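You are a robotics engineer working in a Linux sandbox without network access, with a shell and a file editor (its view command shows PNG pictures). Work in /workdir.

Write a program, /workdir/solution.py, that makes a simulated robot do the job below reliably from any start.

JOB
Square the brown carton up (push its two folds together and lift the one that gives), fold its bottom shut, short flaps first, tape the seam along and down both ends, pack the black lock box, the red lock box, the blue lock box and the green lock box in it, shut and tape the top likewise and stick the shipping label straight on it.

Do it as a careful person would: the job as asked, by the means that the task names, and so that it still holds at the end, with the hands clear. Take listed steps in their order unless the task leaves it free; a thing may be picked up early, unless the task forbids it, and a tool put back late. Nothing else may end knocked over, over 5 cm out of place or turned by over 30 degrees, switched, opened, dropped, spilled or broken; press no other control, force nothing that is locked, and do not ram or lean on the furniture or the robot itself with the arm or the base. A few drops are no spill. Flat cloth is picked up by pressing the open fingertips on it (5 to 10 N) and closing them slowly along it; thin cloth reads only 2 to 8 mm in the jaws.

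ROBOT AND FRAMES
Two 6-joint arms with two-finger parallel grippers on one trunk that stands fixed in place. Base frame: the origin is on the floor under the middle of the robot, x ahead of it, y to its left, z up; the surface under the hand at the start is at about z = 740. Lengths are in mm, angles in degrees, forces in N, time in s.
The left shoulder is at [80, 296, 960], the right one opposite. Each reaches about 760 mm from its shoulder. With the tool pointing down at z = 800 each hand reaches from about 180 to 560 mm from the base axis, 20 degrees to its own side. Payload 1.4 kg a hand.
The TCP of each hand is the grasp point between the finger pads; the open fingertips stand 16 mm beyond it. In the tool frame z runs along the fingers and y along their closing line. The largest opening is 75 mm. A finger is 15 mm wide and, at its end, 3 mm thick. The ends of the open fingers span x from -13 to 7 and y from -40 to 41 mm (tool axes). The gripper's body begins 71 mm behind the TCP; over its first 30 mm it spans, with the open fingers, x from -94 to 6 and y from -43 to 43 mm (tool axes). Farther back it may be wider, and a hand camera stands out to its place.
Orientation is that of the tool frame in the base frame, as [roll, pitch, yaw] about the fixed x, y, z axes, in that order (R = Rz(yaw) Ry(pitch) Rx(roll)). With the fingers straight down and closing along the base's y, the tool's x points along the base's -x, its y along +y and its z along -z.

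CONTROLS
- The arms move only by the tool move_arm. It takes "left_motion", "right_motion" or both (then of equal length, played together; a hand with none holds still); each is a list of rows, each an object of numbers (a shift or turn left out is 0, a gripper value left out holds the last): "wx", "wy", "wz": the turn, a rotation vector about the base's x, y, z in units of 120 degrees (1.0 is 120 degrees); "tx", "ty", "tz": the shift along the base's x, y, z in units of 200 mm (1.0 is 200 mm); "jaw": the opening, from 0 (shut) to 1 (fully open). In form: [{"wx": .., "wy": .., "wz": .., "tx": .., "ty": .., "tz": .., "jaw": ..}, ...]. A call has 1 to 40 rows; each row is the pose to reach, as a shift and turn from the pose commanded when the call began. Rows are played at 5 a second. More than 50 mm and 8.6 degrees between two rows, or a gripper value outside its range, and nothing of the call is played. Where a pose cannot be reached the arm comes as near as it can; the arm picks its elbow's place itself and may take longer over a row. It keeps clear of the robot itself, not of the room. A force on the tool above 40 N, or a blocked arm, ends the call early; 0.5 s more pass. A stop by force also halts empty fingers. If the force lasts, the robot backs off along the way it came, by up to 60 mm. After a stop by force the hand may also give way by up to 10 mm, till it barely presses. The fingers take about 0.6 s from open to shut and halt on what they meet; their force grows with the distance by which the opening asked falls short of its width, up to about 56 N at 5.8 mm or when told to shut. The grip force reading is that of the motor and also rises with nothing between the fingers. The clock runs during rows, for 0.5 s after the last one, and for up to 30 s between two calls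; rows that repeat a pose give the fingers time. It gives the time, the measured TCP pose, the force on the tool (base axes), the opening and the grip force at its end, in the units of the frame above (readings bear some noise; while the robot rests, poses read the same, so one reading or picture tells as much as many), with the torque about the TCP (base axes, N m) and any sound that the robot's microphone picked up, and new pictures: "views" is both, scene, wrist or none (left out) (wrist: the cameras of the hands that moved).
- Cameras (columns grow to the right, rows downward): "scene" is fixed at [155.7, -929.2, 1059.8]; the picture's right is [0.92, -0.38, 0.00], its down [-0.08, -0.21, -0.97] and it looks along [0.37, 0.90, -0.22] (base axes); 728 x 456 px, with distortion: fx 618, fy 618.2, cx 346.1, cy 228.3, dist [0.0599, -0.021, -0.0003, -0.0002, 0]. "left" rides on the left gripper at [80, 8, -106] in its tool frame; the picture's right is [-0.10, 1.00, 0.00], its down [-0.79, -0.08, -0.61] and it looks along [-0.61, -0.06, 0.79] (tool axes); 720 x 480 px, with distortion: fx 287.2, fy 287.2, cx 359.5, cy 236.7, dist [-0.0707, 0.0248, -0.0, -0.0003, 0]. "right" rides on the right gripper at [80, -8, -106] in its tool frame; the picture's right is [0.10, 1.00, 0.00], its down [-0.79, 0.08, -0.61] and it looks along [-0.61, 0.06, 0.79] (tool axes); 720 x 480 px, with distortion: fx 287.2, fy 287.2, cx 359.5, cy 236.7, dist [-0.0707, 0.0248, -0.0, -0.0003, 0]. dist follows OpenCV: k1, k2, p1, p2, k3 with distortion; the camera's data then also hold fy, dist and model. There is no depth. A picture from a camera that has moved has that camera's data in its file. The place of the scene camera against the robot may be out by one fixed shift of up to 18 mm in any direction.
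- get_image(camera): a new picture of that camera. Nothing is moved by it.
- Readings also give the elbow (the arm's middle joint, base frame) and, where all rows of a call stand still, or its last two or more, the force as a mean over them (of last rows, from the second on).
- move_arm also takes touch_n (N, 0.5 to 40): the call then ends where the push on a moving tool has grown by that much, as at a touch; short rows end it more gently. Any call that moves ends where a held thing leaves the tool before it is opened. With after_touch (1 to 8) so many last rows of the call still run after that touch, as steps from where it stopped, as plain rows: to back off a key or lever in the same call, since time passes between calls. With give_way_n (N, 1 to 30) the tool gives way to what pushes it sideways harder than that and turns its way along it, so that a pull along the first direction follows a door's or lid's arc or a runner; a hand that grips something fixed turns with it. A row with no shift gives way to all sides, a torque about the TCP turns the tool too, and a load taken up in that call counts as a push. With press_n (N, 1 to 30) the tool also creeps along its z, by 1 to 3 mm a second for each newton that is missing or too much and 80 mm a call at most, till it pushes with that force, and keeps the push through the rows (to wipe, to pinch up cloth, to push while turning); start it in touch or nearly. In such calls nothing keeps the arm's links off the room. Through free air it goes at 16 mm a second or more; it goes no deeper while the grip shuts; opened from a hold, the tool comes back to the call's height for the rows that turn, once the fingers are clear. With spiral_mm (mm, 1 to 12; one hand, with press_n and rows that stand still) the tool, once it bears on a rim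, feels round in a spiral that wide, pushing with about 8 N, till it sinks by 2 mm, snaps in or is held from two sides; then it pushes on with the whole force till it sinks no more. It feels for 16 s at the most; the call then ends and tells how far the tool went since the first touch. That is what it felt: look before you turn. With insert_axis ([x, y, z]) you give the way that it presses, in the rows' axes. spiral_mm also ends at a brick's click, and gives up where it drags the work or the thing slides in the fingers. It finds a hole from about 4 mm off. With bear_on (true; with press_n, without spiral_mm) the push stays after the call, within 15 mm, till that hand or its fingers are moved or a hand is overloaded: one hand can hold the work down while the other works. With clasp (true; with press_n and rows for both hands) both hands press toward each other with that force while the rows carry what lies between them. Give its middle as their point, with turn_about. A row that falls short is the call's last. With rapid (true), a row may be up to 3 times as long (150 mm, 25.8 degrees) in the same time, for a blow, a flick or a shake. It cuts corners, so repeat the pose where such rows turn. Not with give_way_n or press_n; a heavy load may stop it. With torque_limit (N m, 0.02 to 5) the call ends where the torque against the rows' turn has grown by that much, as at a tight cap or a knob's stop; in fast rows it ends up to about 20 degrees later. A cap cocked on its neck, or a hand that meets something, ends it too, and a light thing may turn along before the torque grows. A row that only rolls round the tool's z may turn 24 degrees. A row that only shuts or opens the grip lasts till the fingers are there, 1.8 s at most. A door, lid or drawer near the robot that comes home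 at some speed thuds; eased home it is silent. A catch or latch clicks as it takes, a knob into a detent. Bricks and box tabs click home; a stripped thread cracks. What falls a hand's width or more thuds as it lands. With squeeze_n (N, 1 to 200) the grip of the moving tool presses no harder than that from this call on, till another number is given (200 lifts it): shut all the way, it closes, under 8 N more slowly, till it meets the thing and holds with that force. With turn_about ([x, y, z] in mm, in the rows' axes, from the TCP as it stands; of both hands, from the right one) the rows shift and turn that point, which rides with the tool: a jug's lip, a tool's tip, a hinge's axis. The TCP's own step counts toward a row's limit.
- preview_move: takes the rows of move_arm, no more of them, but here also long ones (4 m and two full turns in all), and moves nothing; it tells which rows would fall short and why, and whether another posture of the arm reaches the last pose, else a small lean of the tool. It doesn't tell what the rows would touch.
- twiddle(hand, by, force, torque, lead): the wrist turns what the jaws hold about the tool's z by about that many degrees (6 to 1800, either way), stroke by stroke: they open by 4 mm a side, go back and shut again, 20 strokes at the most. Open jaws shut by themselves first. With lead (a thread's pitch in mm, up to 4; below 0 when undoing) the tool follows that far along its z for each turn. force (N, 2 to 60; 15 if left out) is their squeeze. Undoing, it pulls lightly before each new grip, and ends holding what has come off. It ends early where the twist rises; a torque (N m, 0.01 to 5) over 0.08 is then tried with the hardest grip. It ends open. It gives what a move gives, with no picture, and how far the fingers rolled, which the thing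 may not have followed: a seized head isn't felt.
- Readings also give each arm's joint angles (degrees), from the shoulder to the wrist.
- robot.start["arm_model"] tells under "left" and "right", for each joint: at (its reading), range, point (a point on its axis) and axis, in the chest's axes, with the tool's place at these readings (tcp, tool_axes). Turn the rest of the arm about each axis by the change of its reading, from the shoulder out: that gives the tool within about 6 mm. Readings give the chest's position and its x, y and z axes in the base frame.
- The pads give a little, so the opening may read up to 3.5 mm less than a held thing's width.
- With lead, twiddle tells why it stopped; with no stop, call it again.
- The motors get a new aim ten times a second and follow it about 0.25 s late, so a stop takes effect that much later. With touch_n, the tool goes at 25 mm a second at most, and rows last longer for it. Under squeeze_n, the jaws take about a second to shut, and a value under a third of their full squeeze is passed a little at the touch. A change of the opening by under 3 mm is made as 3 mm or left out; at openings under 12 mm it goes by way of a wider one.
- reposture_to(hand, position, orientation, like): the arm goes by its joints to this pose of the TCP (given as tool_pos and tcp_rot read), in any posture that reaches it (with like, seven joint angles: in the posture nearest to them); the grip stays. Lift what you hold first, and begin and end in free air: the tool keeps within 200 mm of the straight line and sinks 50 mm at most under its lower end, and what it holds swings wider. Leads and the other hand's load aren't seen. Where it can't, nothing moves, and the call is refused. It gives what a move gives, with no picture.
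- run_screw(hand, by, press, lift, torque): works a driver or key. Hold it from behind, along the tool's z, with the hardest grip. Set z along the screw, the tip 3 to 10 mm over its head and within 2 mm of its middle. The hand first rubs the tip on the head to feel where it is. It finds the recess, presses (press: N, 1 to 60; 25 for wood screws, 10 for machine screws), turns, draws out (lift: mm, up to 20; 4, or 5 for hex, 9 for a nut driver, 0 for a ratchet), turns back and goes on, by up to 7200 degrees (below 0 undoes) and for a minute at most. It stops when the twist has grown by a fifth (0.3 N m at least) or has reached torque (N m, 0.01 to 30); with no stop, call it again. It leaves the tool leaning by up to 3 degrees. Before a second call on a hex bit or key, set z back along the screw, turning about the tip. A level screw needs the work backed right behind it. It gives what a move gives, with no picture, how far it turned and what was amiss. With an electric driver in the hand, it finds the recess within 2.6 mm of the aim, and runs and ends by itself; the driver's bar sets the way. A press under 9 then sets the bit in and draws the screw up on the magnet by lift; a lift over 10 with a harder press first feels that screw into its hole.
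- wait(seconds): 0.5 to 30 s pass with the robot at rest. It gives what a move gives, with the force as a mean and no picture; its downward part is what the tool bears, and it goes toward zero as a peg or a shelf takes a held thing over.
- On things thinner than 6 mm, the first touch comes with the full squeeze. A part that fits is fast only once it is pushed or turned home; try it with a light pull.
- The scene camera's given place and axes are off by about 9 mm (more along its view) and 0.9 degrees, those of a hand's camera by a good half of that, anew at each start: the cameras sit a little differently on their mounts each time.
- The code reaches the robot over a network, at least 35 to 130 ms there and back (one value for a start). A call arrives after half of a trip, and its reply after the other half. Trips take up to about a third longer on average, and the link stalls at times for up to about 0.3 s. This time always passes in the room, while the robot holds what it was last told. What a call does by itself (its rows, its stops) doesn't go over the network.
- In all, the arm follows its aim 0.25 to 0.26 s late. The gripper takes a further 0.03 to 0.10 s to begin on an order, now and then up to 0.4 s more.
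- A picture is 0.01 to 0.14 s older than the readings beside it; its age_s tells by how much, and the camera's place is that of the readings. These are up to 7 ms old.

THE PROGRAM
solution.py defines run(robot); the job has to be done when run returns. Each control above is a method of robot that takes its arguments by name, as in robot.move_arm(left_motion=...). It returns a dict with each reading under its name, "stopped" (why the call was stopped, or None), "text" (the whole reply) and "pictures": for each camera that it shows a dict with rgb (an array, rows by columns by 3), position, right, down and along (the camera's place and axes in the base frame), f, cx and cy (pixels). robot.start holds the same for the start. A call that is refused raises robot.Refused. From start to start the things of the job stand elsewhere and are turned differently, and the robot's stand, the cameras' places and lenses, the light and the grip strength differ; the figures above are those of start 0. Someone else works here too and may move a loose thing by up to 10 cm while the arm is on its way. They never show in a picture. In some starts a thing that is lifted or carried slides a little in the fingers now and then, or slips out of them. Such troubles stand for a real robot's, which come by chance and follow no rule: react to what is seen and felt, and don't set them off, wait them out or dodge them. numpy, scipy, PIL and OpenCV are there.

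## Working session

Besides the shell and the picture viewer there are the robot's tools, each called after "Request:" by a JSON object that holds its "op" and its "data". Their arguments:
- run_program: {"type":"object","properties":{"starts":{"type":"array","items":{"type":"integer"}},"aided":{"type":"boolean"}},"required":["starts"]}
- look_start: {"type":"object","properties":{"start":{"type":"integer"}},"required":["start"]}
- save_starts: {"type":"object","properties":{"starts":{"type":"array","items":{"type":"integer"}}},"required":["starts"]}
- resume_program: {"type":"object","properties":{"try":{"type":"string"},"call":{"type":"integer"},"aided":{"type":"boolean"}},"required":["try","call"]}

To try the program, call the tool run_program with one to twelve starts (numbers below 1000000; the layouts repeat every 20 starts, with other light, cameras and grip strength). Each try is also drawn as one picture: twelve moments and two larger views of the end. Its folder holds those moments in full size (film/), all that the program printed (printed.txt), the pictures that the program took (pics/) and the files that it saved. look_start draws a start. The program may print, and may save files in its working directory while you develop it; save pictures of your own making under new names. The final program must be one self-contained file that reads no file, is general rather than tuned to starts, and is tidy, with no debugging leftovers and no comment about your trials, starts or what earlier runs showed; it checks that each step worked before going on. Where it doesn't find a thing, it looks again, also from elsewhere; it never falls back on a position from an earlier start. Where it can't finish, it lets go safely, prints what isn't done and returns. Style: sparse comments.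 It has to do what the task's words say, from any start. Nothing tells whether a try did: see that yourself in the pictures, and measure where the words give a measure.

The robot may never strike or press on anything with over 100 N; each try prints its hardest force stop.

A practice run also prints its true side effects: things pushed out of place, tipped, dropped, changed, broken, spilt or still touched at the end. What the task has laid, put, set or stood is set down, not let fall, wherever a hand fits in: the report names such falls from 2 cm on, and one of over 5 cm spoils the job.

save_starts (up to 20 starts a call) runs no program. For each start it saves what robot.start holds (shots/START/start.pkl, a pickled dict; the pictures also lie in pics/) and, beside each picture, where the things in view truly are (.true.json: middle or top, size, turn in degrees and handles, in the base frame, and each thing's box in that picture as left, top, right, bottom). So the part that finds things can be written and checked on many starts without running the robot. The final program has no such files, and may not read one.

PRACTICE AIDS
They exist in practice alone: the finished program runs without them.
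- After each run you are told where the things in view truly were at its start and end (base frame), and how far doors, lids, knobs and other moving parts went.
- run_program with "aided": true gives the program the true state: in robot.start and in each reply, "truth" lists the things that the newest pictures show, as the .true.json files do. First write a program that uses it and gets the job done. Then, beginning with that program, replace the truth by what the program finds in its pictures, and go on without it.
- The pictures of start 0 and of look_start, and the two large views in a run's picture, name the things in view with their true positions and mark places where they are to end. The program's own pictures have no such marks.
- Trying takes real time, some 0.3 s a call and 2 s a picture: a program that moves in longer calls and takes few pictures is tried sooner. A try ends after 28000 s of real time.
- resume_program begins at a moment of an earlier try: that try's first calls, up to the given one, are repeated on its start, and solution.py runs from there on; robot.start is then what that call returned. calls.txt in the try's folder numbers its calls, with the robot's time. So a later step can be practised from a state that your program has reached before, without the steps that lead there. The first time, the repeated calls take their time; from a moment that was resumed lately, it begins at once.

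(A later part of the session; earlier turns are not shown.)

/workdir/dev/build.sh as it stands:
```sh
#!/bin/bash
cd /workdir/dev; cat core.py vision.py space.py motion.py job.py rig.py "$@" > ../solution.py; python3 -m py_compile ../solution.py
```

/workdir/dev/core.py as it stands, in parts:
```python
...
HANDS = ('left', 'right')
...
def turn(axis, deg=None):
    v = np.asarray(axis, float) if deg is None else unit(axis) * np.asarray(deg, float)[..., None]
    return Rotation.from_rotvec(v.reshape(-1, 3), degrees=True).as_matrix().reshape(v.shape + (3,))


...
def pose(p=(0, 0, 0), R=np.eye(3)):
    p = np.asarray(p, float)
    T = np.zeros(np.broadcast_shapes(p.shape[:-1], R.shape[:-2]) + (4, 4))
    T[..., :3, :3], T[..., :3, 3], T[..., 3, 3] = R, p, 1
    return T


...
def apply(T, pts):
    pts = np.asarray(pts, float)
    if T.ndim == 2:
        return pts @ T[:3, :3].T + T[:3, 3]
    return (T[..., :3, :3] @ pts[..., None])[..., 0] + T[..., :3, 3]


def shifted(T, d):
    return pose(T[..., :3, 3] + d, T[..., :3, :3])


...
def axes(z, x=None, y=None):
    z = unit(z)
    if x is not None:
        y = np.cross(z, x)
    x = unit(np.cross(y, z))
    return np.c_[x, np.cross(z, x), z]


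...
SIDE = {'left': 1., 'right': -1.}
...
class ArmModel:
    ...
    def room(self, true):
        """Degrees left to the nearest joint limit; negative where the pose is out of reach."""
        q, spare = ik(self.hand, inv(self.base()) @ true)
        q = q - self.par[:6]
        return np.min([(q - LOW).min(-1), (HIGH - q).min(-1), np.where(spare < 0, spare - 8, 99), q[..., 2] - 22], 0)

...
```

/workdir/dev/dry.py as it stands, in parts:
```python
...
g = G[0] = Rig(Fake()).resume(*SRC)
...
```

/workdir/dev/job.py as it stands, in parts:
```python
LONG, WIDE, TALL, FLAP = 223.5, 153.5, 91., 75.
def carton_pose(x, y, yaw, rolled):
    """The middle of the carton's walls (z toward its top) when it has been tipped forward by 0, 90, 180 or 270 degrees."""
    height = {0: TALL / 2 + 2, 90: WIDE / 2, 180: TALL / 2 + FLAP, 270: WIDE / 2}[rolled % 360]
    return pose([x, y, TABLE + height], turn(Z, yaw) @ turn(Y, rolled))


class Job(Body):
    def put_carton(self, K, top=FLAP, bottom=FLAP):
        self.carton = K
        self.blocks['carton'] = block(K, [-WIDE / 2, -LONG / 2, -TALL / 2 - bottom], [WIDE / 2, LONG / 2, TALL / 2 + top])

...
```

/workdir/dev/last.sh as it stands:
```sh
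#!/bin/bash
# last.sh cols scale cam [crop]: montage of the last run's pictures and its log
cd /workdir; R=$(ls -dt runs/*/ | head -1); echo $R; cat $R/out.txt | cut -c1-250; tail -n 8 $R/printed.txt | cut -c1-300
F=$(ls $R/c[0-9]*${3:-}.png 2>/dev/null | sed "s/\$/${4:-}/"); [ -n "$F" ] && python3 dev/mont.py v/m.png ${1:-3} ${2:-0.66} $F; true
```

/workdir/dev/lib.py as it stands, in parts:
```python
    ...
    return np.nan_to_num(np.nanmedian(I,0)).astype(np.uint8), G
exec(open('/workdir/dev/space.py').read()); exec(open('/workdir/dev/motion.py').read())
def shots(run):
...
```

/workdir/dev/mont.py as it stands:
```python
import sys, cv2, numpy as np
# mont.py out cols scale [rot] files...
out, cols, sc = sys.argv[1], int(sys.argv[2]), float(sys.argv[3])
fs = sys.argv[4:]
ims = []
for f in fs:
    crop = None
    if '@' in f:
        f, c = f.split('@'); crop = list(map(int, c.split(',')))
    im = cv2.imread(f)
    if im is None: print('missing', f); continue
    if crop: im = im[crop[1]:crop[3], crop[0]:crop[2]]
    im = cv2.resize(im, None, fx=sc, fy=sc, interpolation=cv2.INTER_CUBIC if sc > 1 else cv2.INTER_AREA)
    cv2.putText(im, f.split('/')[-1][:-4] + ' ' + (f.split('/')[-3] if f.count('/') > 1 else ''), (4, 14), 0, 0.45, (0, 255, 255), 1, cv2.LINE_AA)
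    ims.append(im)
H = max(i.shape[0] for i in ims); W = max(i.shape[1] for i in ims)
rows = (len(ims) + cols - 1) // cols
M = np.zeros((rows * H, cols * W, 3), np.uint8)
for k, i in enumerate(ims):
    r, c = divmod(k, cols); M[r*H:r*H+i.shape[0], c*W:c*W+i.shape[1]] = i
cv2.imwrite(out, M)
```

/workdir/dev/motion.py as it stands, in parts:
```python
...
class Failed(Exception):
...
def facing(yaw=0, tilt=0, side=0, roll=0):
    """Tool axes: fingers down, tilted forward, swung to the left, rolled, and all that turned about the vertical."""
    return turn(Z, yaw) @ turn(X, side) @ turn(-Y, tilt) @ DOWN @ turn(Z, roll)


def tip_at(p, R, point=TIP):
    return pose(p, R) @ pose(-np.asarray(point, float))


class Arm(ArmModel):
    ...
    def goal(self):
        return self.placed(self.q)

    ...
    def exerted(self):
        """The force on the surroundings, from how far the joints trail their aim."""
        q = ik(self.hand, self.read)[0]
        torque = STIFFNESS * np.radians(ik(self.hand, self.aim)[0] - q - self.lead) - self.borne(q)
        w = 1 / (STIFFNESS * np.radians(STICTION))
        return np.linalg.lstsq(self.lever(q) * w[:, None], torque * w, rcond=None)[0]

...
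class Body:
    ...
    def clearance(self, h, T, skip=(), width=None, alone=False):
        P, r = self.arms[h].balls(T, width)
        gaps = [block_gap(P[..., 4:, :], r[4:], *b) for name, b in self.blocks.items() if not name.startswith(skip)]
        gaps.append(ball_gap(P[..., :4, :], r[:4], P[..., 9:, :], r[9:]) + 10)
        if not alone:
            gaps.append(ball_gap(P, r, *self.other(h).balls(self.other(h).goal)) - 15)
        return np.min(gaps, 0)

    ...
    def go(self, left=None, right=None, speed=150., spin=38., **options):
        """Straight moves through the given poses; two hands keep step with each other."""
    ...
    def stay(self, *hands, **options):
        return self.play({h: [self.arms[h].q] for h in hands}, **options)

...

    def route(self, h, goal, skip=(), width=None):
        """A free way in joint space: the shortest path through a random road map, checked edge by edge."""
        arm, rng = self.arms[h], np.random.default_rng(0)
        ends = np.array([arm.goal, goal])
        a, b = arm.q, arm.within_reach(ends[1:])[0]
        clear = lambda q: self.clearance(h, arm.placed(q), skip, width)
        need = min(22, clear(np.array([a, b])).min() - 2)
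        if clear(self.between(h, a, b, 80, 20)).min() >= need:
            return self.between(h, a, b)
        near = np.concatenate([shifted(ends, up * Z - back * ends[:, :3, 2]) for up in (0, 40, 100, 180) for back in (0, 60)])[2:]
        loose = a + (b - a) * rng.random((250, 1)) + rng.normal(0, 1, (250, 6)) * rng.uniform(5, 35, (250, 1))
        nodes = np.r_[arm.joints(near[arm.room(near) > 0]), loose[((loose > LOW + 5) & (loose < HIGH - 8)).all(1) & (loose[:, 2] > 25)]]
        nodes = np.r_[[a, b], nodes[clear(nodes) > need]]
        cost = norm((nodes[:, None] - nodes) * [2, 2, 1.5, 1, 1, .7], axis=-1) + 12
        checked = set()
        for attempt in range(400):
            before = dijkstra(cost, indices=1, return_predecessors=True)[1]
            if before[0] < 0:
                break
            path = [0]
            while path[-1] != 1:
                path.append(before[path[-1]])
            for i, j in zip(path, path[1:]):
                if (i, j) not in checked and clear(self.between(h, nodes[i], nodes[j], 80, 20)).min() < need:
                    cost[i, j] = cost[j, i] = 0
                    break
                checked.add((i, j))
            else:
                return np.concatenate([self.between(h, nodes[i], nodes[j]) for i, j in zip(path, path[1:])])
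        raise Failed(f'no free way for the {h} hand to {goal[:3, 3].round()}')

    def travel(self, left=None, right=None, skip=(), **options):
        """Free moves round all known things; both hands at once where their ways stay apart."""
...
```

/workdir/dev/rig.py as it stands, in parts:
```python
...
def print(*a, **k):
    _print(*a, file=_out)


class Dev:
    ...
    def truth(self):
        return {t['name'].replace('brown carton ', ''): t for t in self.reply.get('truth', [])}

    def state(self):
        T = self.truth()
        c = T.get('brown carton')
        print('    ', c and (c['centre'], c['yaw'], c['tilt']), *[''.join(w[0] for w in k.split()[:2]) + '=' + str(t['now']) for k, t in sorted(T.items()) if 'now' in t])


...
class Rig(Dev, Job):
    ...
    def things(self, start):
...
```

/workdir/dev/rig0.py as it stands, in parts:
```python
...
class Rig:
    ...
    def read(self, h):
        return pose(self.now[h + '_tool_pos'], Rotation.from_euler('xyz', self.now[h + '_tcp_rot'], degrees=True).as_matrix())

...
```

```bash
cd /workdir; dev/last.sh 3 0.66
```

```text
runs/020_start1/
resumed 47 152.4
47 4 [483.0, -121.0, 895.0] [395.0, -97.0, 896.0] 90.1 [410.0, -215.0, 894.0] [467.   -3.2 842.7] [ 408.3 -225.2  833.9] [-1.3 -3.3 -0.5] [ 2.6  5.4 -1.4]
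   up [481.0, -120.0, 900.0] [393.0, -96.0, 901.0] 87.5 [408.0, -214.0, 894.0] [464.3  -1.9 853.1] [ 411.7 -225.4  852.3] [-1.1 -3.4  0.3] [ 1.2  4.2 -0.3]
47 8 [483.0, -120.0, 895.0] [395.0, -95.0, 895.0] 89.3 [409.0, -213.0, 894.0] [467.1  -3.3 842.8] [ 409.1 -223.5  833.4] [-2.8 -6.4  0.2] [1.8 7.2 0.2]
   up [480.0, -119.0, 901.0] [392.0, -95.0, 901.0] 87.7 [407.0, -213.0, 894.0] [463.8  -2.  854.2] [ 408.3 -223.3  852.2] [-2.1 -7.   1.1] [2.1 7.2 0.2]
70 4 [480.0, -123.0, 895.0] [392.0, -99.0, 895.0] 90.1 [407.0, -217.0, 893.0] [464.9  -4.7 842.5] [ 420.4 -225.9  855.9] [-1.1 -2.7  0.2] [-0.3  5.9 -4.4]
   up [476.0, -120.0, 901.0] [389.0, -93.0, 901.0] 84.8 [400.0, -211.0, 893.0] [464.4  -3.2 855.3] [ 411.5 -221.5  855.9] [-1.1 -2.9  0.5] [ 3.9  5.6 -1.6]
70 8 [478.0, -119.0, 896.0] [391.0, -92.0, 895.0] 87.5 [402.0, -211.0, 894.0] [465.2  -4.3 842.9] [ 414.2 -220.9  852.3] [-2.6 -6.2  0. ] [ 4.6  8.6 -2.8]
   up [475.0, -118.0, 899.0] [388.0, -91.0, 900.0] 85.0 [399.0, -210.0, 893.0] [462.2  -3.  852.4] [ 410.4 -219.5  853.3] [-2.2 -6.5  0.9] [ 3.1  7.9 -1.2]
-65 4 [481.0, -119.0, 895.0] [393.0, -95.0, 895.0] 89.7 [407.0, -213.0, 893.0] [467.9  -2.3 843.2] [ 408.1 -215.6  840.1] [-0.8 -4.3 -0.5] [0.9 3.8 0.1]
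   up [479.0, -118.0, 900.0] [391.0, -94.0, 900.0] 87.3 [405.0, -212.0, 893.0] [465.8  -1.5 853.9] [ 409.5 -215.7  860.5] [-1.4 -3.4  0.1] [ 1.3  4.  -0.1]
-65 8 [479.0, -118.0, 895.0] [391.0, -94.0, 895.0] 89.5 [405.0, -212.0, 893.0] [465.8  -3.2 843.4] [ 409.1 -214.6  839.9] [-2.2 -6.9  0.4] [0.7 6.5 0.7]
   up [478.0, -118.0, 901.0] [390.0, -93.0, 901.0] 86.6 [404.0, -212.0, 894.0] [464.5  -2.8 855.5] [ 409.  -214.7  860.6] [-2.5 -6.6  0.4] [1.3 6.9 0.5]
```

```bash
cd /workdir; cat > dev/e8.py <<'EOF'


SRC = ('018_start1', None)


def main(g):
    K = carton_pose(472, -19, 9, 90)
    g.put_carton(K)
    g.quiet = True
    def hold(h, lean, pitch, z):
        s = SIDE[h]
        R = turn(Y, pitch) @ turn(-s * X, abs(lean)) @ axes(-Z, x=-s * Y) @ turn(Z, 180 * (lean < 0))
        return tip_at(np.array([-z, s * LONG / 2, 0]), R, [6.5, 0, 16.5] if lean > 0 else [-6, 0, 16.5])
    inward = lambda K, force: {h: -force * SIDE[h] * K[:3, 1] for h in HANDS}
    def st(*a):
        T = g.truth(); print(*a, T['left wall']['pivot'], T['back wall']['now'], T['back wall']['pivot'], g.left.tip, g.right.tip, g.left.exerted(), g.right.exerted())
    holds = {'left': hold('left', -60, 220, 10), 'right': hold('right', 47, 260, 10)}
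    at = lambda K, out=0.: {h: K @ shifted(holds[h], out * SIDE[h] * Y) for h in HANDS}
    for jaw in (36, 0):
        g.travel(**at(K, 20), jaw={h: jaw for h in HANDS})
        g.go(**at(K, 0), speed=25)
        g.go(**at(K, -1), speed=3, push=inward(K, 5), hold=2); st(jaw)
        for z in (10, 20, 30):
            g.go(**at(shifted(K, z * Z), -1), speed=30, hold=1); st('   up')
        g.stay(*HANDS, hold=15); st('   wait')
        g.go(**at(K, -1), speed=30)
        g.go(**at(K, 2), speed=5, push=inward(K, 0))
        g.go(**at(K, 20), speed=50)
    P = lambda *p: tip_at(apply(pose([472, -19, 895], turn(Z, 9)), p), facing(20, 30))
    g.travel(right=P(0, -100, 25))
    g.go(right=P(0, -100, 0), speed=25)
    g.go(right=P(0, -100, -1), speed=2, push={'right': -4 * Z}); st('roof')
    g.go(right=P(-25, -100, -1), speed=25); st('drag')
    g.go(right=P(-25, -100, 30), speed=50, push={'right': 0 * Z})
EOF
dev/build.sh e8.py;  python3 dev/dry.py 40 | cut -c1-80 | grep -v '^   '
```

```text
resumed 40 132.2
FAILED no free way for the left hand to [446. 128. 829.]
resumed 40 132.2
FAILED no free way for the left hand to [446. 128. 829.]
```

Request:
{"op": "resume_program", "data": {"try": "018_start1", "call": 40, "aided": true}}

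```text
start 1: the program ran to its end; ended at 132 s after 0 calls; force stops 0; side effects: none; picture: runs/021_start1/film.png
truly, at the start (base frame, mm): brown carton middle [470.0, -23.0, 742.0], turned -82.0 degrees; black lock box middle [268.0, 166.0, 758.0], turned -104.0 degrees; brown carton inside top [430.0, -29.0, 818.0], turned -82.0 degrees; red lock box middle [314.0, 290.0, 758.0], turned 99.0 degrees; blue lock box middle [472.0, 174.0, 758.0], turned 136.0 degrees; green lock box middle [455.0, 325.0, 758.0], turned 154.0 degrees; shipping label middle [630.0, 228.0, 815.0], turned -102.0 degrees; brown carton left bottom flap middle [385.0, 0.0, 748.0], turned to 0.0 degrees (shut 90.0, open 0.0); brown carton front bottom flap middle [387.0, -35.0, 742.0], turned to 0.0 degrees (shut 90.0, open 0.0); brown carton left wall middle [465.0, 12.0, 748.0], turned to 2.0 degrees (shut 90.0, open 0.0); brown carton back bottom flap middle [409.0, -183.0, 751.0], turned to 0.0 degrees (shut 90.0, open 0.0); brown carton back wall middle [492.0, -171.0, 751.0], turned to 178.0 degrees (shut 90.0, open 0.0); brown carton left top flap middle [544.0, 23.0, 748.0], turned to 0.0 degrees (shut 90.0, open 0.0); brown carton front top flap middle [553.0, -11.0, 742.0], turned to 0.0 degrees (shut 90.0, open 0.0); brown carton back top flap middle [574.0, -159.0, 751.0], turned to 0.0 degrees (shut 90.0, open 0.0); blue tape gun middle [391.0, -359.0, 769.0], turned 5.0 degrees
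truly, at the end (base frame, mm): brown carton middle [472.0, -19.0, 742.0], turned -81.0 degrees; black lock box middle [268.0, 166.0, 758.0], turned -104.0 degrees; brown carton inside top [433.0, -25.0, 819.0], turned -81.0 degrees; red lock box middle [314.0, 290.0, 758.0], turned 99.0 degrees; brown carton back bottom flap middle [390.0, -32.0, 895.0], turned to 0.0 degrees (shut 90.0, open 0.0); brown carton left bottom flap middle [376.0, 79.0, 819.0], turned to 0.0 degrees (shut 90.0, open 0.0); brown carton front bottom flap middle [390.0, -32.0, 742.0], turned to -0.0 degrees (shut 90.0, open 0.0); brown carton right wall middle [490.0, -129.0, 819.0], turned to 89.9 degrees (shut 90.0, open 0.0); brown carton right bottom flap middle [411.0, -142.0, 819.0], turned to -0.0 degrees (shut 90.0, open 0.0); brown carton right top flap middle [569.0, -116.0, 818.0], turned to -0.0 degrees (shut 90.0, open 0.0); brown carton left wall middle [455.0, 92.0, 819.0], turned to 89.9 degrees (shut 90.0, open 0.0); brown carton back wall middle [472.0, -19.0, 895.0], turned to 90.1 degrees (shut 90.0, open 0.0); blue tape gun middle [391.0, -359.0, 769.0], turned 5.0 degrees; brown carton back top flap middle [555.0, -5.0, 895.0], turned to 0.0 degrees (shut 90.0, open 0.0); brown carton left top flap middle [534.0, 104.0, 819.0], turned to 0.0 degrees (shut 90.0, open 0.0); brown carton front top flap middle [555.0, -5.0, 742.0], turned to 0.1 degrees (shut 90.0, open 0.0)
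truly, parts that move: brown carton left bottom flap turns from 90 (shut) to 0 (open) degrees: 0 at the start, 0 to 0 on the way, 0 at the end; brown carton front bottom flap turns from 90 (shut) to 0 (open) degrees: 0 at the start, 0 to 0 on the way, -0 at the end; brown carton left wall turns from 90 (shut) to 0 (open) degrees: 2 at the start, 2 to 90.1 on the way, 89.9 at the end; brown carton back bottom flap turns from 90 (shut) to 0 (open) degrees: 0 at the start, 0 to 0 on the way, 0 at the end; brown carton back wall turns from 90 (shut) to 0 (open) degrees: 178 at the start, 89.9 to 178 on the way, 90.1 at the end; brown carton left top flap turns from 90 (shut) to 0 (open) degrees: 0 at the start, 0 to 0 on the way, 0 at the end; brown carton front top flap turns from 90 (shut) to 0 (open) degrees: 0 at the start, 0 to 0.1 on the way, 0.1 at the end; brown carton back top flap turns from 90 (shut) to 0 (open) degrees: 0 at the start, 0 to 0 on the way, 0 at the end
```

```bash
cd /workdir; dev/last.sh 3 0.66
```

```text
runs/021_start1/
resumed 40 132.2
FAILED no free way for the left hand to [446. 128. 829.]
```

```bash
cd /workdir; python3 - <<'EOF'
s=open('dev/motion.py').read()
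s=s.replace('''    def route(self, h, goal, skip=(), width=None):
        """A free way in joint space: the shortest path through a random road map, checked edge by edge."""
        arm, rng = self.arms[h], np.random.default_rng(0)
''','''    def route(self, h, goal, skip=(), width=None):
        for margin in (22, 12, 5):
            path = self.search(h, goal, skip, width, margin)
            if path is not None:
                return path
        raise Failed(f'no free way for the {h} hand to {goal[:3, 3].round()}')

    def search(self, h, goal, skip, width, margin):
        """A free way in joint space: the shortest path through a random road map, checked edge by edge."""
        arm, rng = self.arms[h], np.random.default_rng(margin)
''')
s=s.replace("need = min(22, clear(np.array([a, b])).min() - 2)","need = min(margin, clear(np.array([a, b])).min() - 3)")
s=s.replace("range(400):\n            before","range(250):\n            before")
s=s.replace('''for i, j in zip(path, path[1:])])
        raise Failed(f'no free way for the {h} hand to {goal[:3, 3].round()}')
''','''for i, j in zip(path, path[1:])])
        return None
''')
open('dev/motion.py','w').write(s)
EOF
dev/build.sh e8.py; time python3 dev/dry.py 40 | cut -c1-80 | grep -v '^   '
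```

```text
resumed 40 132.2
36 [455.0, 90.0, 894.0] 90.1 [490.0, -127.0, 894.0] [457.2  93.1 824.2] [ 491.1 
0 [455.0, 90.0, 894.0] 90.1 [490.0, -127.0, 894.0] [457.2  93.1 824.2] [ 491.1 -
roof [455.0, 90.0, 894.0] 90.1 [490.0, -127.0, 894.0] [454.  113.8 824.2] [ 487.
drag [455.0, 90.0, 894.0] 90.1 [490.0, -127.0, 894.0] [454.  113.8 824.2] [ 462.
roof [455.0, 90.0, 894.0] 90.1 [490.0, -127.0, 894.0] [454.  113.8 824.2] [ 487.
drag [455.0, 90.0, 894.0] 90.1 [490.0, -127.0, 894.0] [454.  113.8 824.2] [ 462.
real	0m4.267s
user	0m4.346s
sys	0m0.101s
```

Request:
{"op": "resume_program", "data": {"try": "018_start1", "call": 40, "aided": true}}

```text
start 1: the program ran to its end; ended at 182 s after 25 calls; force stops 0; side effects: none; picture: runs/022_start1/film.png
truly, at the start (base frame, mm): brown carton middle [470.0, -23.0, 742.0], turned -82.0 degrees; black lock box middle [268.0, 166.0, 758.0], turned -104.0 degrees; brown carton inside top [430.0, -29.0, 818.0], turned -82.0 degrees; red lock box middle [314.0, 290.0, 758.0], turned 99.0 degrees; blue lock box middle [472.0, 174.0, 758.0], turned 136.0 degrees; green lock box middle [455.0, 325.0, 758.0], turned 154.0 degrees; shipping label middle [630.0, 228.0, 815.0], turned -102.0 degrees; brown carton left bottom flap middle [385.0, 0.0, 748.0], turned to 0.0 degrees (shut 90.0, open 0.0); brown carton front bottom flap middle [387.0, -35.0, 742.0], turned to 0.0 degrees (shut 90.0, open 0.0); brown carton left wall middle [465.0, 12.0, 748.0], turned to 2.0 degrees (shut 90.0, open 0.0); brown carton back bottom flap middle [409.0, -183.0, 751.0], turned to 0.0 degrees (shut 90.0, open 0.0); brown carton back wall middle [492.0, -171.0, 751.0], turned to 178.0 degrees (shut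 90.0, open 0.0); brown carton left top flap middle [544.0, 23.0, 748.0], turned to 0.0 degrees (shut 90.0, open 0.0); brown carton front top flap middle [553.0, -11.0, 742.0], turned to 0.0 degrees (shut 90.0, open 0.0); brown carton back top flap middle [574.0, -159.0, 751.0], turned to 0.0 degrees (shut 90.0, open 0.0); blue tape gun middle [391.0, -359.0, 769.0], turned 5.0 degrees
truly, at the end (base frame, mm): brown carton middle [464.0, -20.0, 742.0], turned -85.0 degrees; black lock box middle [268.0, 166.0, 758.0], turned -104.0 degrees; brown carton inside top [424.0, -23.0, 818.0], turned -85.0 degrees; red lock box middle [314.0, 290.0, 758.0], turned 99.0 degrees; shipping label middle [630.0, 228.0, 815.0], turned -102.0 degrees; brown carton left wall middle [455.0, 88.0, 819.0], turned to 87.1 degrees (shut 90.0, open 0.0); brown carton left bottom flap middle [376.0, 82.0, 819.0], turned to 0.0 degrees (shut 90.0, open 0.0); brown carton back wall middle [465.0, -27.0, 895.0], turned to 92.9 degrees (shut 90.0, open 0.0); brown carton right wall middle [473.0, -135.0, 819.0], turned to 87.1 degrees (shut 90.0, open 0.0); brown carton back bottom flap middle [381.0, -34.0, 895.0], turned to 0.0 degrees (shut 90.0, open 0.0); brown carton right bottom flap middle [393.0, -141.0, 818.0], turned to -0.0 degrees (shut 90.0, open 0.0); brown carton back top flap middle [548.0, -20.0, 895.0], turned to 0.0 degrees (shut 90.0, open 0.0); brown carton right top flap middle [553.0, -129.0, 818.0], turned to -0.0 degrees (shut 90.0, open 0.0); brown carton front bottom flap middle [380.0, -27.0, 742.0], turned to 1.1 degrees (shut 90.0, open 0.0); brown carton front top flap middle [548.0, -13.0, 742.0], turned to 0.3 degrees (shut 90.0, open 0.0); label feeder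 middle [656.0, 223.0, 777.0], turned -102.0 degrees
truly, parts that move: brown carton left bottom flap turns from 90 (shut) to 0 (open) degrees: 0 at the start, 0 to 0 on the way, 0 at the end; brown carton front bottom flap turns from 90 (shut) to 0 (open) degrees: 0 at the start, 0 to 3.4 on the way, 1.1 at the end; brown carton left wall turns from 90 (shut) to 0 (open) degrees: 2 at the start, 2 to 90.7 on the way, 87.1 at the end; brown carton back bottom flap turns from 90 (shut) to 0 (open) degrees: 0 at the start, 0 to 0 on the way, 0 at the end; brown carton back wall turns from 90 (shut) to 0 (open) degrees: 178 at the start, 89.3 to 178 on the way, 92.9 at the end; brown carton left top flap turns from 90 (shut) to 0 (open) degrees: 0 at the start, 0 to 0 on the way, 0 at the end; brown carton front top flap turns from 90 (shut) to 0 (open) degrees: 0 at the start, 0 to 0.3 on the way, 0.3 at the end; brown carton back top flap turns from 90 (shut) to 0 (open) degrees: 0 at the start, 0 to 0 on the way, 0 at the end
```

```bash
cd /workdir; dev/last.sh 3 0.66
```

```text
runs/022_start1/
resumed 40 132.2
36 [455.0, 91.0, 894.0] 89.8 [489.0, -126.0, 894.0] [457.   93.4 823.7] [ 487.2 -132.9  817.5] [ 1.6 -5.6 -0.4] [-1.3  4.5  0.1]
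   up [455.0, 91.0, 894.0] 89.8 [489.0, -126.0, 894.0] [457.9  93.4 832.8] [ 488.3 -133.   826.9] [ 0.4 -4.8  0.1] [-1.   4.7 -0. ]
   up [455.0, 91.0, 894.0] 89.8 [489.0, -126.0, 894.0] [458.3  93.  841.6] [ 490.4 -133.   837.4] [-0.4 -4.1  0.4] [-1.   4.7 -0.1]
   up [455.0, 91.0, 894.0] 89.8 [489.0, -126.0, 894.0] [458.1  93.5 852.4] [ 490.2 -132.8  846.2] [ 0.5 -4.8 -0. ] [-1.3  4.5  0.1]
   wait [455.0, 91.0, 894.0] 89.8 [489.0, -126.0, 894.0] [458.1  93.5 852.5] [ 490.5 -132.7  846.6] [ 0.5 -4.8  0. ] [-1.5  4.4  0.1]
0 [455.0, 90.0, 894.0] 90.3 [489.0, -127.0, 894.0] [455.8  93.  825. ] [ 489.2 -133.   817.9] [ 2.4 -6.2 -1. ] [-1.   4.7 -0.1]
   up [455.0, 90.0, 894.0] 90.4 [489.0, -127.0, 894.0] [455.8  92.9 831.8] [ 489.5 -133.1  827.5] [ 1.9 -5.7 -0.7] [-1.4  4.6 -0. ]
   up [455.0, 90.0, 894.0] 90.6 [489.0, -127.0, 893.0] [456.6  93.2 843.5] [ 489.3 -133.2  836.4] [ 1.9 -5.8 -0.6] [-1.2  4.7 -0.1]
   up [455.0, 90.0, 894.0] 90.6 [489.0, -127.0, 893.0] [456.9  93.1 854. ] [ 489.6 -133.2  846.1] [ 2.2 -6.  -0.8] [-1.   4.8 -0.1]
   wait [455.0, 90.0, 894.0] 90.6 [489.0, -127.0, 893.0] [457.   93.1 854.2] [ 489.8 -133.1  846.5] [ 2.2 -6.  -0.7] [-1.2  4.7 -0.1]
roof [455.0, 90.0, 894.0] 90.8 [489.0, -127.0, 893.0] [452.7 114.5 823.2] [ 488.3 -117.7  898.8] [ 1.2 -1.  -0.9] [ 0.9  0.4 -5.8]
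drag [446.0, 85.0, 896.0] 92.0 [481.0, -132.0, 896.0] [452.7 114.5 823.4] [ 477.9 -120.3  901.8] [ 1.2 -1.  -0.9] [-2.2 -0.1 -3.7]
```

```bash
cd /workdir; cat > dev/e8.py <<'EOF'


SRC = ('018_start1', None)


def main(g):
    K = carton_pose(472, -19, 9, 90)
    g.put_carton(K)
    g.quiet = True
    def hold(h, lean, pitch, z, one=0):
        s = SIDE[h]
        R = turn(Y, pitch) @ turn(-s * X, abs(lean)) @ axes(-Z, x=-s * Y) @ turn(Z, 180 * (lean < 0)) @ turn(X, one)
        return tip_at(np.array([-z, s * (LONG / 2 + 1.5 + 20 * np.sin(np.radians(abs(one)))), 0]), R, [6.5, 0, 16.5] if lean > 0 else [-6, 0, 16.5])
    inward = lambda K, force: {h: -force * SIDE[h] * K[:3, 1] for h in HANDS}
    def st(*a):
        T = g.truth(); print(*a, T['left wall']['pivot'], T['back wall']['now'], T['back wall']['pivot'], g.left.tip, g.right.tip, g.left.exerted(), g.right.exerted())
    for L, R in (((-70, 220, 0), (60, 260, 0)), ((-60, 220, 12), (47, 260, 12)), ((-80, 220, 0), (70, 260, 0)), ((-70, 220, 12), (-65, 260, 12))):
        holds = {'left': hold('left', L[0], L[1], 20, L[2]), 'right': hold('right', R[0], R[1], 20, R[2])}
        at = lambda K, out=0.: {h: K @ shifted(holds[h], out * SIDE[h] * Y) for h in HANDS}
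        print(L, R, [(round(g.clearance(h, at(K, 15)[h], 'carton', 36)), round(g.arms[h].room(at(K)[h]))) for h in HANDS])
        g.travel(**at(K, 20), jaw={h: 36 for h in HANDS})
        g.go(**at(K, 0), speed=25)
        g.go(**at(K, -1), speed=3, push=inward(K, 5), hold=2); st('  ')
        g.go(**at(shifted(K, 22 * Z), -1), speed=30, hold=1); st('   up')
        g.go(**at(K, -1), speed=30)
        g.go(**at(K, 2), speed=5, push=inward(K, 0))
        g.go(**at(K, 20), speed=50)
EOF
dev/build.sh e8.py;  python3 dev/dry.py 40 | cut -c1-80 | grep -v '^   '
```

```text
resumed 40 132.2
(-70, 220, 0) (60, 260, 0) [(22, 16), (9, 28)]
(-60, 220, 12) (47, 260, 12) [(50, 30), (26, 13)]
(-80, 220, 0) (70, 260, 0) [(7, 7), (17, 19)]
(-70, 220, 12) (-65, 260, 12) [(39, 25), (7, 22)]
```

Request:
{"op": "resume_program", "data": {"try": "018_start1", "call": 40, "aided": true}}

```text
start 1: the program ran to its end; ended at 185 s after 28 calls; force stops 0; side effects: none; picture: runs/023_start1/film.png
truly, at the start (base frame, mm): brown carton middle [470.0, -23.0, 742.0], turned -82.0 degrees; black lock box middle [268.0, 166.0, 758.0], turned -104.0 degrees; brown carton inside top [430.0, -29.0, 818.0], turned -82.0 degrees; red lock box middle [314.0, 290.0, 758.0], turned 99.0 degrees; blue lock box middle [472.0, 174.0, 758.0], turned 136.0 degrees; green lock box middle [455.0, 325.0, 758.0], turned 154.0 degrees; shipping label middle [630.0, 228.0, 815.0], turned -102.0 degrees; brown carton left bottom flap middle [385.0, 0.0, 748.0], turned to 0.0 degrees (shut 90.0, open 0.0); brown carton front bottom flap middle [387.0, -35.0, 742.0], turned to 0.0 degrees (shut 90.0, open 0.0); brown carton left wall middle [465.0, 12.0, 748.0], turned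 to 2.0 degrees (shut 90.0, open 0.0); brown carton back bottom flap middle [409.0, -183.0, 751.0], turned to 0.0 degrees (shut 90.0, open 0.0); brown carton back wall middle [492.0, -171.0, 751.0], turned to 178.0 degrees (shut 90.0, open 0.0); brown carton left top flap middle [544.0, 23.0, 748.0], turned to 0.0 degrees (shut 90.0, open 0.0); brown carton front top flap middle [553.0, -11.0, 742.0], turned to 0.0 degrees (shut 90.0, open 0.0); brown carton back top flap middle [574.0, -159.0, 751.0], turned to 0.0 degrees (shut 90.0, open 0.0); blue tape gun middle [391.0, -359.0, 769.0], turned 5.0 degrees
truly, at the end (base frame, mm): brown carton middle [459.0, 10.0, 742.0], turned -84.0 degrees; black lock box middle [268.0, 166.0, 758.0], turned -104.0 degrees; brown carton inside top [420.0, 6.0, 818.0], turned -84.0 degrees; red lock box middle [314.0, 290.0, 758.0], turned 99.0 degrees; shipping label middle [630.0, 228.0, 815.0], turned -102.0 degrees; brown carton left wall middle [451.0, 99.0, 816.0], turned to 72.9 degrees (shut 90.0, open 0.0); brown carton right wall middle [473.0, -123.0, 815.0], turned to 72.9 degrees (shut 90.0, open 0.0); brown carton right top flap middle [552.0, -115.0, 815.0], turned to -0.0 degrees (shut 90.0, open 0.0); brown carton left bottom flap middle [371.0, 91.0, 816.0], turned to 0.0 degrees (shut 90.0, open 0.0); brown carton right bottom flap middle [393.0, -131.0, 815.0], turned to -0.0 degrees (shut 90.0, open 0.0); brown carton back wall middle [464.0, -34.0, 889.0], turned to 107.1 degrees (shut 90.0, open 0.0); brown carton back top flap middle [547.0, -25.0, 889.0], turned to 0.0 degrees (shut 90.0, open 0.0); brown carton back bottom flap middle [380.0, -42.0, 889.0], turned to 0.0 degrees (shut 90.0, open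 0.0); brown carton front bottom flap middle [376.0, 2.0, 742.0], turned to 0.0 degrees (shut 90.0, open 0.0); brown carton front top flap middle [543.0, 18.0, 742.0], turned to 0.2 degrees (shut 90.0, open 0.0); blue tape gun middle [391.0, -359.0, 769.0], turned 5.0 degrees
truly, parts that move: brown carton left bottom flap turns from 90 (shut) to 0 (open) degrees: 0 at the start, 0 to 0 on the way, 0 at the end; brown carton front bottom flap turns from 90 (shut) to 0 (open) degrees: 0 at the start, 0 to 0 on the way, 0 at the end; brown carton left wall turns from 90 (shut) to 0 (open) degrees: 2 at the start, 2 to 94.3 on the way, 72.9 at the end; brown carton back bottom flap turns from 90 (shut) to 0 (open) degrees: 0 at the start, 0 to 0 on the way, 0 at the end; brown carton back wall turns from 90 (shut) to 0 (open) degrees: 178 at the start, 85.7 to 178 on the way, 107.1 at the end; brown carton left top flap turns from 90 (shut) to 0 (open) degrees: 0 at the start, 0 to 0 on the way, 0 at the end; brown carton front top flap turns from 90 (shut) to 0 (open) degrees: 0 at the start, 0 to 0.2 on the way, 0.2 at the end; brown carton back top flap turns from 90 (shut) to 0 (open) degrees: 0 at the start, 0 to 0 on the way, 0 at the end
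```

```bash
cd /workdir; dev/last.sh 3 0.66
```

```text
runs/023_start1/
resumed 40 132.2
(-70, 220, 0) (60, 260, 0) [(22, 16), (9, 28)]
   [455.0, 91.0, 894.0] 90.1 [489.0, -127.0, 894.0] [457.6  92.2 835.6] [ 488.4 -131.8  827.9] [ 1.1 -4.7  0.3] [-1.8  3.8  0.5]
   up [452.0, 90.0, 910.0] 85.7 [485.0, -126.0, 893.0] [454.2  92.  852.2] [ 486.2 -131.5  845.8] [-0.2 -3.4  0.6] [-0.3  4.3  0. ]
(-60, 220, 12) (47, 260, 12) [(50, 30), (26, 13)]
   [452.0, 78.0, 890.0] 102.9 [494.0, -138.0, 890.0] [456.3  92.7 839. ] [ 489.3 -136.   829.3] [-0.6 -2.5  0.7] [-0.9  4.1 -0.2]
   up [453.0, 79.0, 888.0] 110.8 [496.0, -136.0, 906.0] [457.   88.1 864.3] [ 489.5 -131.9  847.4] [-1.4 -0.9  1. ] [-0.3  2.6  0.4]
(-80, 220, 0) (70, 260, 0) [(7, 7), (17, 19)]
   [452.0, 74.0, 890.0] 109.4 [496.0, -140.0, 914.0] [454.4  89.5 837. ] [ 486.5 -127.4  823.3] [ 0.8 -3.8 -0.7] [-0.9  2.7  0.6]
   up [453.0, 77.0, 900.0] 110.7 [503.0, -134.0, 937.0] [450.7  87.8 851.6] [ 486.6 -125.5  844. ] [ 0.2 -2.3  0.8] [-1.1  1.8  0.8]
(-70, 220, 12) (-65, 260, 12) [(39, 25), (7, 22)]
   [452.0, 79.0, 889.0] 106.0 [473.0, -140.0, 897.0] [457.4  93.3 839.9] [ 484.4 -128.   829.1] [ 0.7 -3.7  0. ] [-1.2  1.8  1.5]
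   up [452.0, 84.0, 890.0] 106.2 [473.0, -134.0, 903.0] [456.7  92.5 861.2] [ 484.3 -127.5  849.5] [ 0.3 -3.4 -0.7] [0.3 2.5 1.4]
```

```bash
cd /workdir; cat > dev/e9.py <<'EOF'


SRC = ('004_start1', 'cal1')


def main(g):
    g.quiet = True
    g.things(1)
    C = pose([470, -23, 750], turn(Z, 8))
    g.travel(left=tip_at(apply(C, [0, 70, 30]), facing(-20, 30, -10)), right=tip_at(apply(C, [0, -200, 50]), facing(8)), jaw={'left': 0, 'right': 0})
    g.go(left=tip_at(apply(C, [0, 70, -3]), facing(-20, 30, -10)), speed=30, push={'left': -12 * Z})
    for tilt, side in ((0, 0), (20, 0), (30, 0), (43, 0), (-15, 0), (-28, 0), (0, 20), (0, 45)):
        R = facing(8, tilt, side)
        d = Y if side == 0 else X
        p = np.array([-20, -170, 0]) if tilt >= 0 else np.array([-75, -190, 0])
        P = lambda s, z: tip_at(apply(C, p + s * d + z * Z), R, [6.5 * np.sign(tilt), 0, 16.5])
        print(tilt, side, round(g.clearance('right', P(0, 0), 'table')), round(g.right.room(P(0, 0))))
        g.go(right=P(0, 25))
        g.go(right=P(0, 0), speed=30)
        g.go(right=P(0, -1), speed=3, push={'right': -6 * Z})
        for s in (25, -25):
            g.go(right=P(s, -1), speed=40); print('    ', (g.right.tip - C[:3, 3]) @ C[:3, :3] - p, g.right.exerted() @ C[:3, :3])
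        g.go(right=P(0, 25), push={'right': 0 * Z}, speed=60)
    g.state()
EOF
dev/build.sh e9.py;  python3 dev/dry.py 9 | cut -c1-80 | grep -v '^   '
```

```text
resumed 9 23.9
0 0 68 35
20 0 64 69
30 0 61 60
43 0 55 45
-15 0 45 22
-28 0 41 -4
FAILED the right hand cannot reach [ 424. -221.  793.]
-28 0 41 -4
FAILED the right hand cannot reach [ 424. -221.  793.]
```

```bash
cd /workdir; sed -i 's/(-15, 0), (-28, 0), (0, 20), (0, 45)/(0, 20), (0, 45), (-15, 0), (-23, 0)/; s/\[-75, -190, 0\]/[-95, -190, 0]/' dev/e9.py; dev/build.sh e9.py;  python3 dev/dry.py 9 | cut -c1-80 | grep -v '^   ' | tail -n 4
```

```text
0 20 35 36
0 45 7 28
-15 0 42 26
-23 0 38 13
```

Request:
{"op": "resume_program", "data": {"try": "004_start1", "call": 9, "aided": true}}

```text
start 1: the program ran to its end; ended at 98 s after 50 calls; force stops 0; side effects: ct carton left is still touched; picture: runs/024_start1/film.png
truly, at the start (base frame, mm): brown carton middle [470.0, -23.0, 742.0], turned -82.0 degrees; black lock box middle [268.0, 166.0, 758.0], turned -104.0 degrees; brown carton inside top [430.0, -29.0, 818.0], turned -82.0 degrees; red lock box middle [314.0, 290.0, 758.0], turned 99.0 degrees; blue lock box middle [472.0, 174.0, 758.0], turned 136.0 degrees; green lock box middle [455.0, 325.0, 758.0], turned 154.0 degrees; shipping label middle [630.0, 228.0, 815.0], turned -102.0 degrees; brown carton left bottom flap middle [385.0, 0.0, 748.0], turned to 0.0 degrees (shut 90.0, open 0.0); brown carton front bottom flap middle [387.0, -35.0, 742.0], turned to 0.0 degrees (shut 90.0, open 0.0); brown carton left wall middle [465.0, 12.0, 748.0], turned to 2.0 degrees (shut 90.0, open 0.0); brown carton back bottom flap middle [409.0, -183.0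, 751.0], turned to 0.0 degrees (shut 90.0, open 0.0); brown carton back wall middle [492.0, -171.0, 751.0], turned to 178.0 degrees (shut 90.0, open 0.0); brown carton left top flap middle [544.0, 23.0, 748.0], turned to 0.0 degrees (shut 90.0, open 0.0); brown carton front top flap middle [553.0, -11.0, 742.0], turned to 0.0 degrees (shut 90.0, open 0.0); brown carton back top flap middle [574.0, -159.0, 751.0], turned to 0.0 degrees (shut 90.0, open 0.0); blue tape gun middle [391.0, -359.0, 769.0], turned 5.0 degrees
truly, at the end (base frame, mm): brown carton middle [471.0, -27.0, 742.0], turned -83.0 degrees; black lock box middle [268.0, 166.0, 758.0], turned -104.0 degrees; brown carton inside top [432.0, -32.0, 818.0], turned -83.0 degrees; red lock box middle [314.0, 290.0, 758.0], turned 99.0 degrees; blue lock box middle [472.0, 174.0, 758.0], turned 136.0 degrees; green lock box middle [455.0, 325.0, 758.0], turned 154.0 degrees; shipping label middle [630.0, 228.0, 815.0], turned -102.0 degrees; brown carton back bottom flap middle [405.0, -186.0, 751.0], turned to 0.5 degrees (shut 90.0, open 0.0); brown carton left wall middle [467.0, 8.0, 748.0], turned to 2.1 degrees (shut 90.0, open 0.0); brown carton left bottom flap middle [388.0, -2.0, 748.0], turned to 0.0 degrees (shut 90.0, open 0.0); brown carton back wall middle [489.0, -176.0, 751.0], turned to 178.0 degrees (shut 90.0, open 0.0); brown carton front bottom flap middle [388.0, -37.0, 742.0], turned to 0.0 degrees (shut 90.0, open 0.0); brown carton left top flap middle [546.0, 17.0, 748.0], turned to 0.0 degrees (shut 90.0, open 0.0); blue tape gun middle [391.0, -359.0, 769.0], turned 5.0 degrees; brown carton front top flap middle [554.0, -17.0, 742.0], turned to 0.0 degrees (shut 90.0,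 open 0.0); brown carton right top flap middle [572.0, -201.0, 744.0], turned to -0.0 degrees (shut 90.0, open 0.0)
truly, parts that move: brown carton left bottom flap turns from 90 (shut) to 0 (open) degrees: 0 at the start, 0 to 0 on the way, 0 at the end; brown carton front bottom flap turns from 90 (shut) to 0 (open) degrees: 0 at the start, 0 to 0 on the way, 0 at the end; brown carton left wall turns from 90 (shut) to 0 (open) degrees: 2 at the start, 2 to 2.1 on the way, 2.1 at the end; brown carton back bottom flap turns from 90 (shut) to 0 (open) degrees: 0 at the start, 0 to 0.5 on the way, 0.5 at the end; brown carton back wall turns from 90 (shut) to 0 (open) degrees: 178 at the start, 178 to 178 on the way, 178 at the end; brown carton left top flap turns from 90 (shut) to 0 (open) degrees: 0 at the start, 0 to 0 on the way, 0 at the end; brown carton front top flap turns from 90 (shut) to 0 (open) degrees: 0 at the start, 0 to 0 on the way, 0 at the end; brown carton back top flap turns from 90 (shut) to 0 (open) degrees: 0 at the start, 0 to 0 on the way, 0 at the end
```

```bash
cd /workdir; dev/last.sh 3 0.66
```

```text
runs/024_start1/
resumed 9 23.9
0 0 68 35
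     [0.9 2.5 0.4] [-0.3  3.5 -5.8]
     [ 1.9 -5.4  0.8] [ 0.2 -3.1 -6.3]
20 0 64 69
     [6.8 2.4 3.2] [ 0.4  3.6 -7.3]
     [ 7.4 -4.3  3.6] [ 0.4 -3.3 -6.6]
30 0 61 60
     [5.  2.9 4.5] [ 0.6  3.4 -7. ]
     [ 5.7 -3.9  4.5] [ 0.7 -3.3 -6.7]
43 0 55 45
     [3.9 2.6 5.8] [ 2.3  3.5 -9.3]
     [ 4.7 -4.7  6.2] [ 1.3 -3.2 -7.4]
0 20 35 36
     [ 2.6 -0.5  0.6] [ 2.4  0.4 -6.7]
     [ 0.1 -1.3  1.9] [-1.9  0.2 -7. ]
0 45 7 28
     [15.8 -0.1  0.7] [ 1.3  0.5 -6.5]
     [-6.4 -0.8  2.4] [-2.9 -0.3 -6.3]
-15 0 42 26
     [-3.7  8.3  1.8] [-0.4  3.1 -6.5]
     [-3.  -3.8  1.9] [ 0.  -3.9 -6. ]
-23 0 38 13
     [-3.7  7.3  2.5] [-0.4  3.2 -6.8]
     [-2.9 -4.7  2.5] [-0.  -3.7 -6.8]
     ([471.0, -27.0, 742.0], -83.0, 0) bb=0.5 bw=178.0 fb=0.0 ft=0.0 lb=0.0 lt=0.0 lw=2.1 rb=-0.1
```

```bash
cd /workdir; cat > dev/e9.py <<'EOF'


SRC = ('014_start1', None)


def main(g):
    g.quiet = True
    g.things(1)
    K = carton_pose(473, -19, 9, 90)
    g.put_carton(K)
    C = pose([473, -19, 740], turn(Z, 9))
    for lean, jaw in ((47, 0), (47, 36)):
        R = K[:3, :3] @ turn(Y, 260) @ turn(X, abs(lean)) @ axes(-Z, x=Y)
        p = np.array([0, -113, 42])
        P = lambda *d: tip_at(apply(C, p + d), R, [6.5, 0, 16.5])
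        g.right.point = np.array([6.5, 0, 16.5])
        print(lean, round(g.clearance('right', P(0, 0, 0), 'carton')), round(g.right.room(P(0, 0, 0))))
        g.travel(right=P(0, -20, 0), jaw={'right': jaw})
        g.go(right=P(0, 0, 0), speed=30)
        g.go(right=P(0, 1, 0), speed=3, push={'right': 4 * C[:3, 1]})
        for d in ((0, 1, 0), (10, 1, 0), (-10, 1, 0), (0, 1, 0), (0, 1, 10), (0, 1, 20), (0, 1, 30), (0, 1, 10), (0, 1, -5)):
            g.go(right=P(*d), speed=30, views='both' if d[2] == 30 else None); print('    ', d, (g.right.tip - C[:3, 3]) @ C[:3, :3] - p, g.right.exerted() @ C[:3, :3], g.reply['right_contact_force'], g.truth()['back wall']['now'], g.truth()['back wall']['pivot'])
        g.go(right=P(0, -20, 0), push={'right': 0 * Z}, speed=40)
EOF
dev/build.sh e9.py;  python3 dev/dry.py 39 | cut -c1-80 | grep -v '^   '
```

```text
resumed 39 130.8
47 9 41
47 9 41
```

Request:
{"op": "resume_program", "data": {"try": "014_start1", "call": 39, "aided": true}}

```text
start 1: the program ran to its end; ended at 162 s after 26 calls; force stops 0; side effects: ct carton front bottom is still touched; picture: runs/025_start1/film.png
truly, at the start (base frame, mm): brown carton middle [470.0, -23.0, 742.0], turned -82.0 degrees; black lock box middle [268.0, 166.0, 758.0], turned -104.0 degrees; brown carton inside top [430.0, -29.0, 818.0], turned -82.0 degrees; red lock box middle [314.0, 290.0, 758.0], turned 99.0 degrees; blue lock box middle [472.0, 174.0, 758.0], turned 136.0 degrees; green lock box middle [455.0, 325.0, 758.0], turned 154.0 degrees; shipping label middle [630.0, 228.0, 815.0], turned -102.0 degrees; brown carton left bottom flap middle [385.0, 0.0, 748.0], turned to 0.0 degrees (shut 90.0, open 0.0); brown carton front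 bottom flap middle [387.0, -35.0, 742.0], turned to 0.0 degrees (shut 90.0, open 0.0); brown carton left wall middle [465.0, 12.0, 748.0], turned to 2.0 degrees (shut 90.0, open 0.0); brown carton back bottom flap middle [409.0, -183.0, 751.0], turned to 0.0 degrees (shut 90.0, open 0.0); brown carton back wall middle [492.0, -171.0, 751.0], turned to 178.0 degrees (shut 90.0, open 0.0); brown carton left top flap middle [544.0, 23.0, 748.0], turned to 0.0 degrees (shut 90.0, open 0.0); brown carton front top flap middle [553.0, -11.0, 742.0], turned to 0.0 degrees (shut 90.0, open 0.0); brown carton back top flap middle [574.0, -159.0, 751.0], turned to 0.0 degrees (shut 90.0, open 0.0); blue tape gun middle [391.0, -359.0, 769.0], turned 5.0 degrees
truly, at the end (base frame, mm): brown carton middle [473.0, -19.0, 742.0], turned -81.0 degrees; black lock box middle [268.0, 166.0, 758.0], turned -104.0 degrees; brown carton inside top [434.0, -26.0, 819.0], turned -81.0 degrees; brown carton right wall middle [491.0, -129.0, 819.0], turned to 90.5 degrees (shut 90.0, open 0.0); brown carton front bottom flap middle [390.0, -33.0, 742.0], turned to -0.0 degrees (shut 90.0, open 0.0); brown carton right bottom flap middle [412.0, -142.0, 819.0], turned to -0.0 degrees (shut 90.0, open 0.0); brown carton right top flap middle [570.0, -116.0, 819.0], turned to -0.0 degrees (shut 90.0, open 0.0); brown carton left bottom flap middle [376.0, 79.0, 819.0], turned to 0.0 degrees (shut 90.0, open 0.0); brown carton back bottom flap middle [390.0, -31.0, 895.0], turned to 0.0 degrees (shut 90.0, open 0.0); brown carton left wall middle [455.0, 92.0, 819.0], turned to 90.5 degrees (shut 90.0, open 0.0); brown carton front top flap middle [556.0, -6.0, 742.0], turned to 0.1 degrees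 (shut 90.0, open 0.0); brown carton back wall middle [473.0, -18.0, 895.0], turned to 89.5 degrees (shut 90.0, open 0.0); brown carton back top flap middle [556.0, -4.0, 895.0], turned to 0.0 degrees (shut 90.0, open 0.0); blue tape gun middle [391.0, -359.0, 769.0], turned 5.0 degrees; carton leaflet middle [827.0, -94.0, 873.0], turned -81.0 degrees
truly, parts that move: brown carton left bottom flap turns from 90 (shut) to 0 (open) degrees: 0 at the start, 0 to 0 on the way, 0 at the end; brown carton front bottom flap turns from 90 (shut) to 0 (open) degrees: 0 at the start, 0 to 0 on the way, -0 at the end; brown carton left wall turns from 90 (shut) to 0 (open) degrees: 2 at the start, 2 to 108.1 on the way, 90.5 at the end; brown carton back bottom flap turns from 90 (shut) to 0 (open) degrees: 0 at the start, 0 to 0 on the way, 0 at the end; brown carton back wall turns from 90 (shut) to 0 (open) degrees: 178 at the start, 71.9 to 178 on the way, 89.5 at the end; brown carton left top flap turns from 90 (shut) to 0 (open) degrees: 0 at the start, 0 to 0 on the way, 0 at the end; brown carton front top flap turns from 90 (shut) to 0 (open) degrees: 0 at the start, 0 to 0.1 on the way, 0.1 at the end; brown carton back top flap turns from 90 (shut) to 0 (open) degrees: 0 at the start, 0 to 0 on the way, 0 at the end
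```

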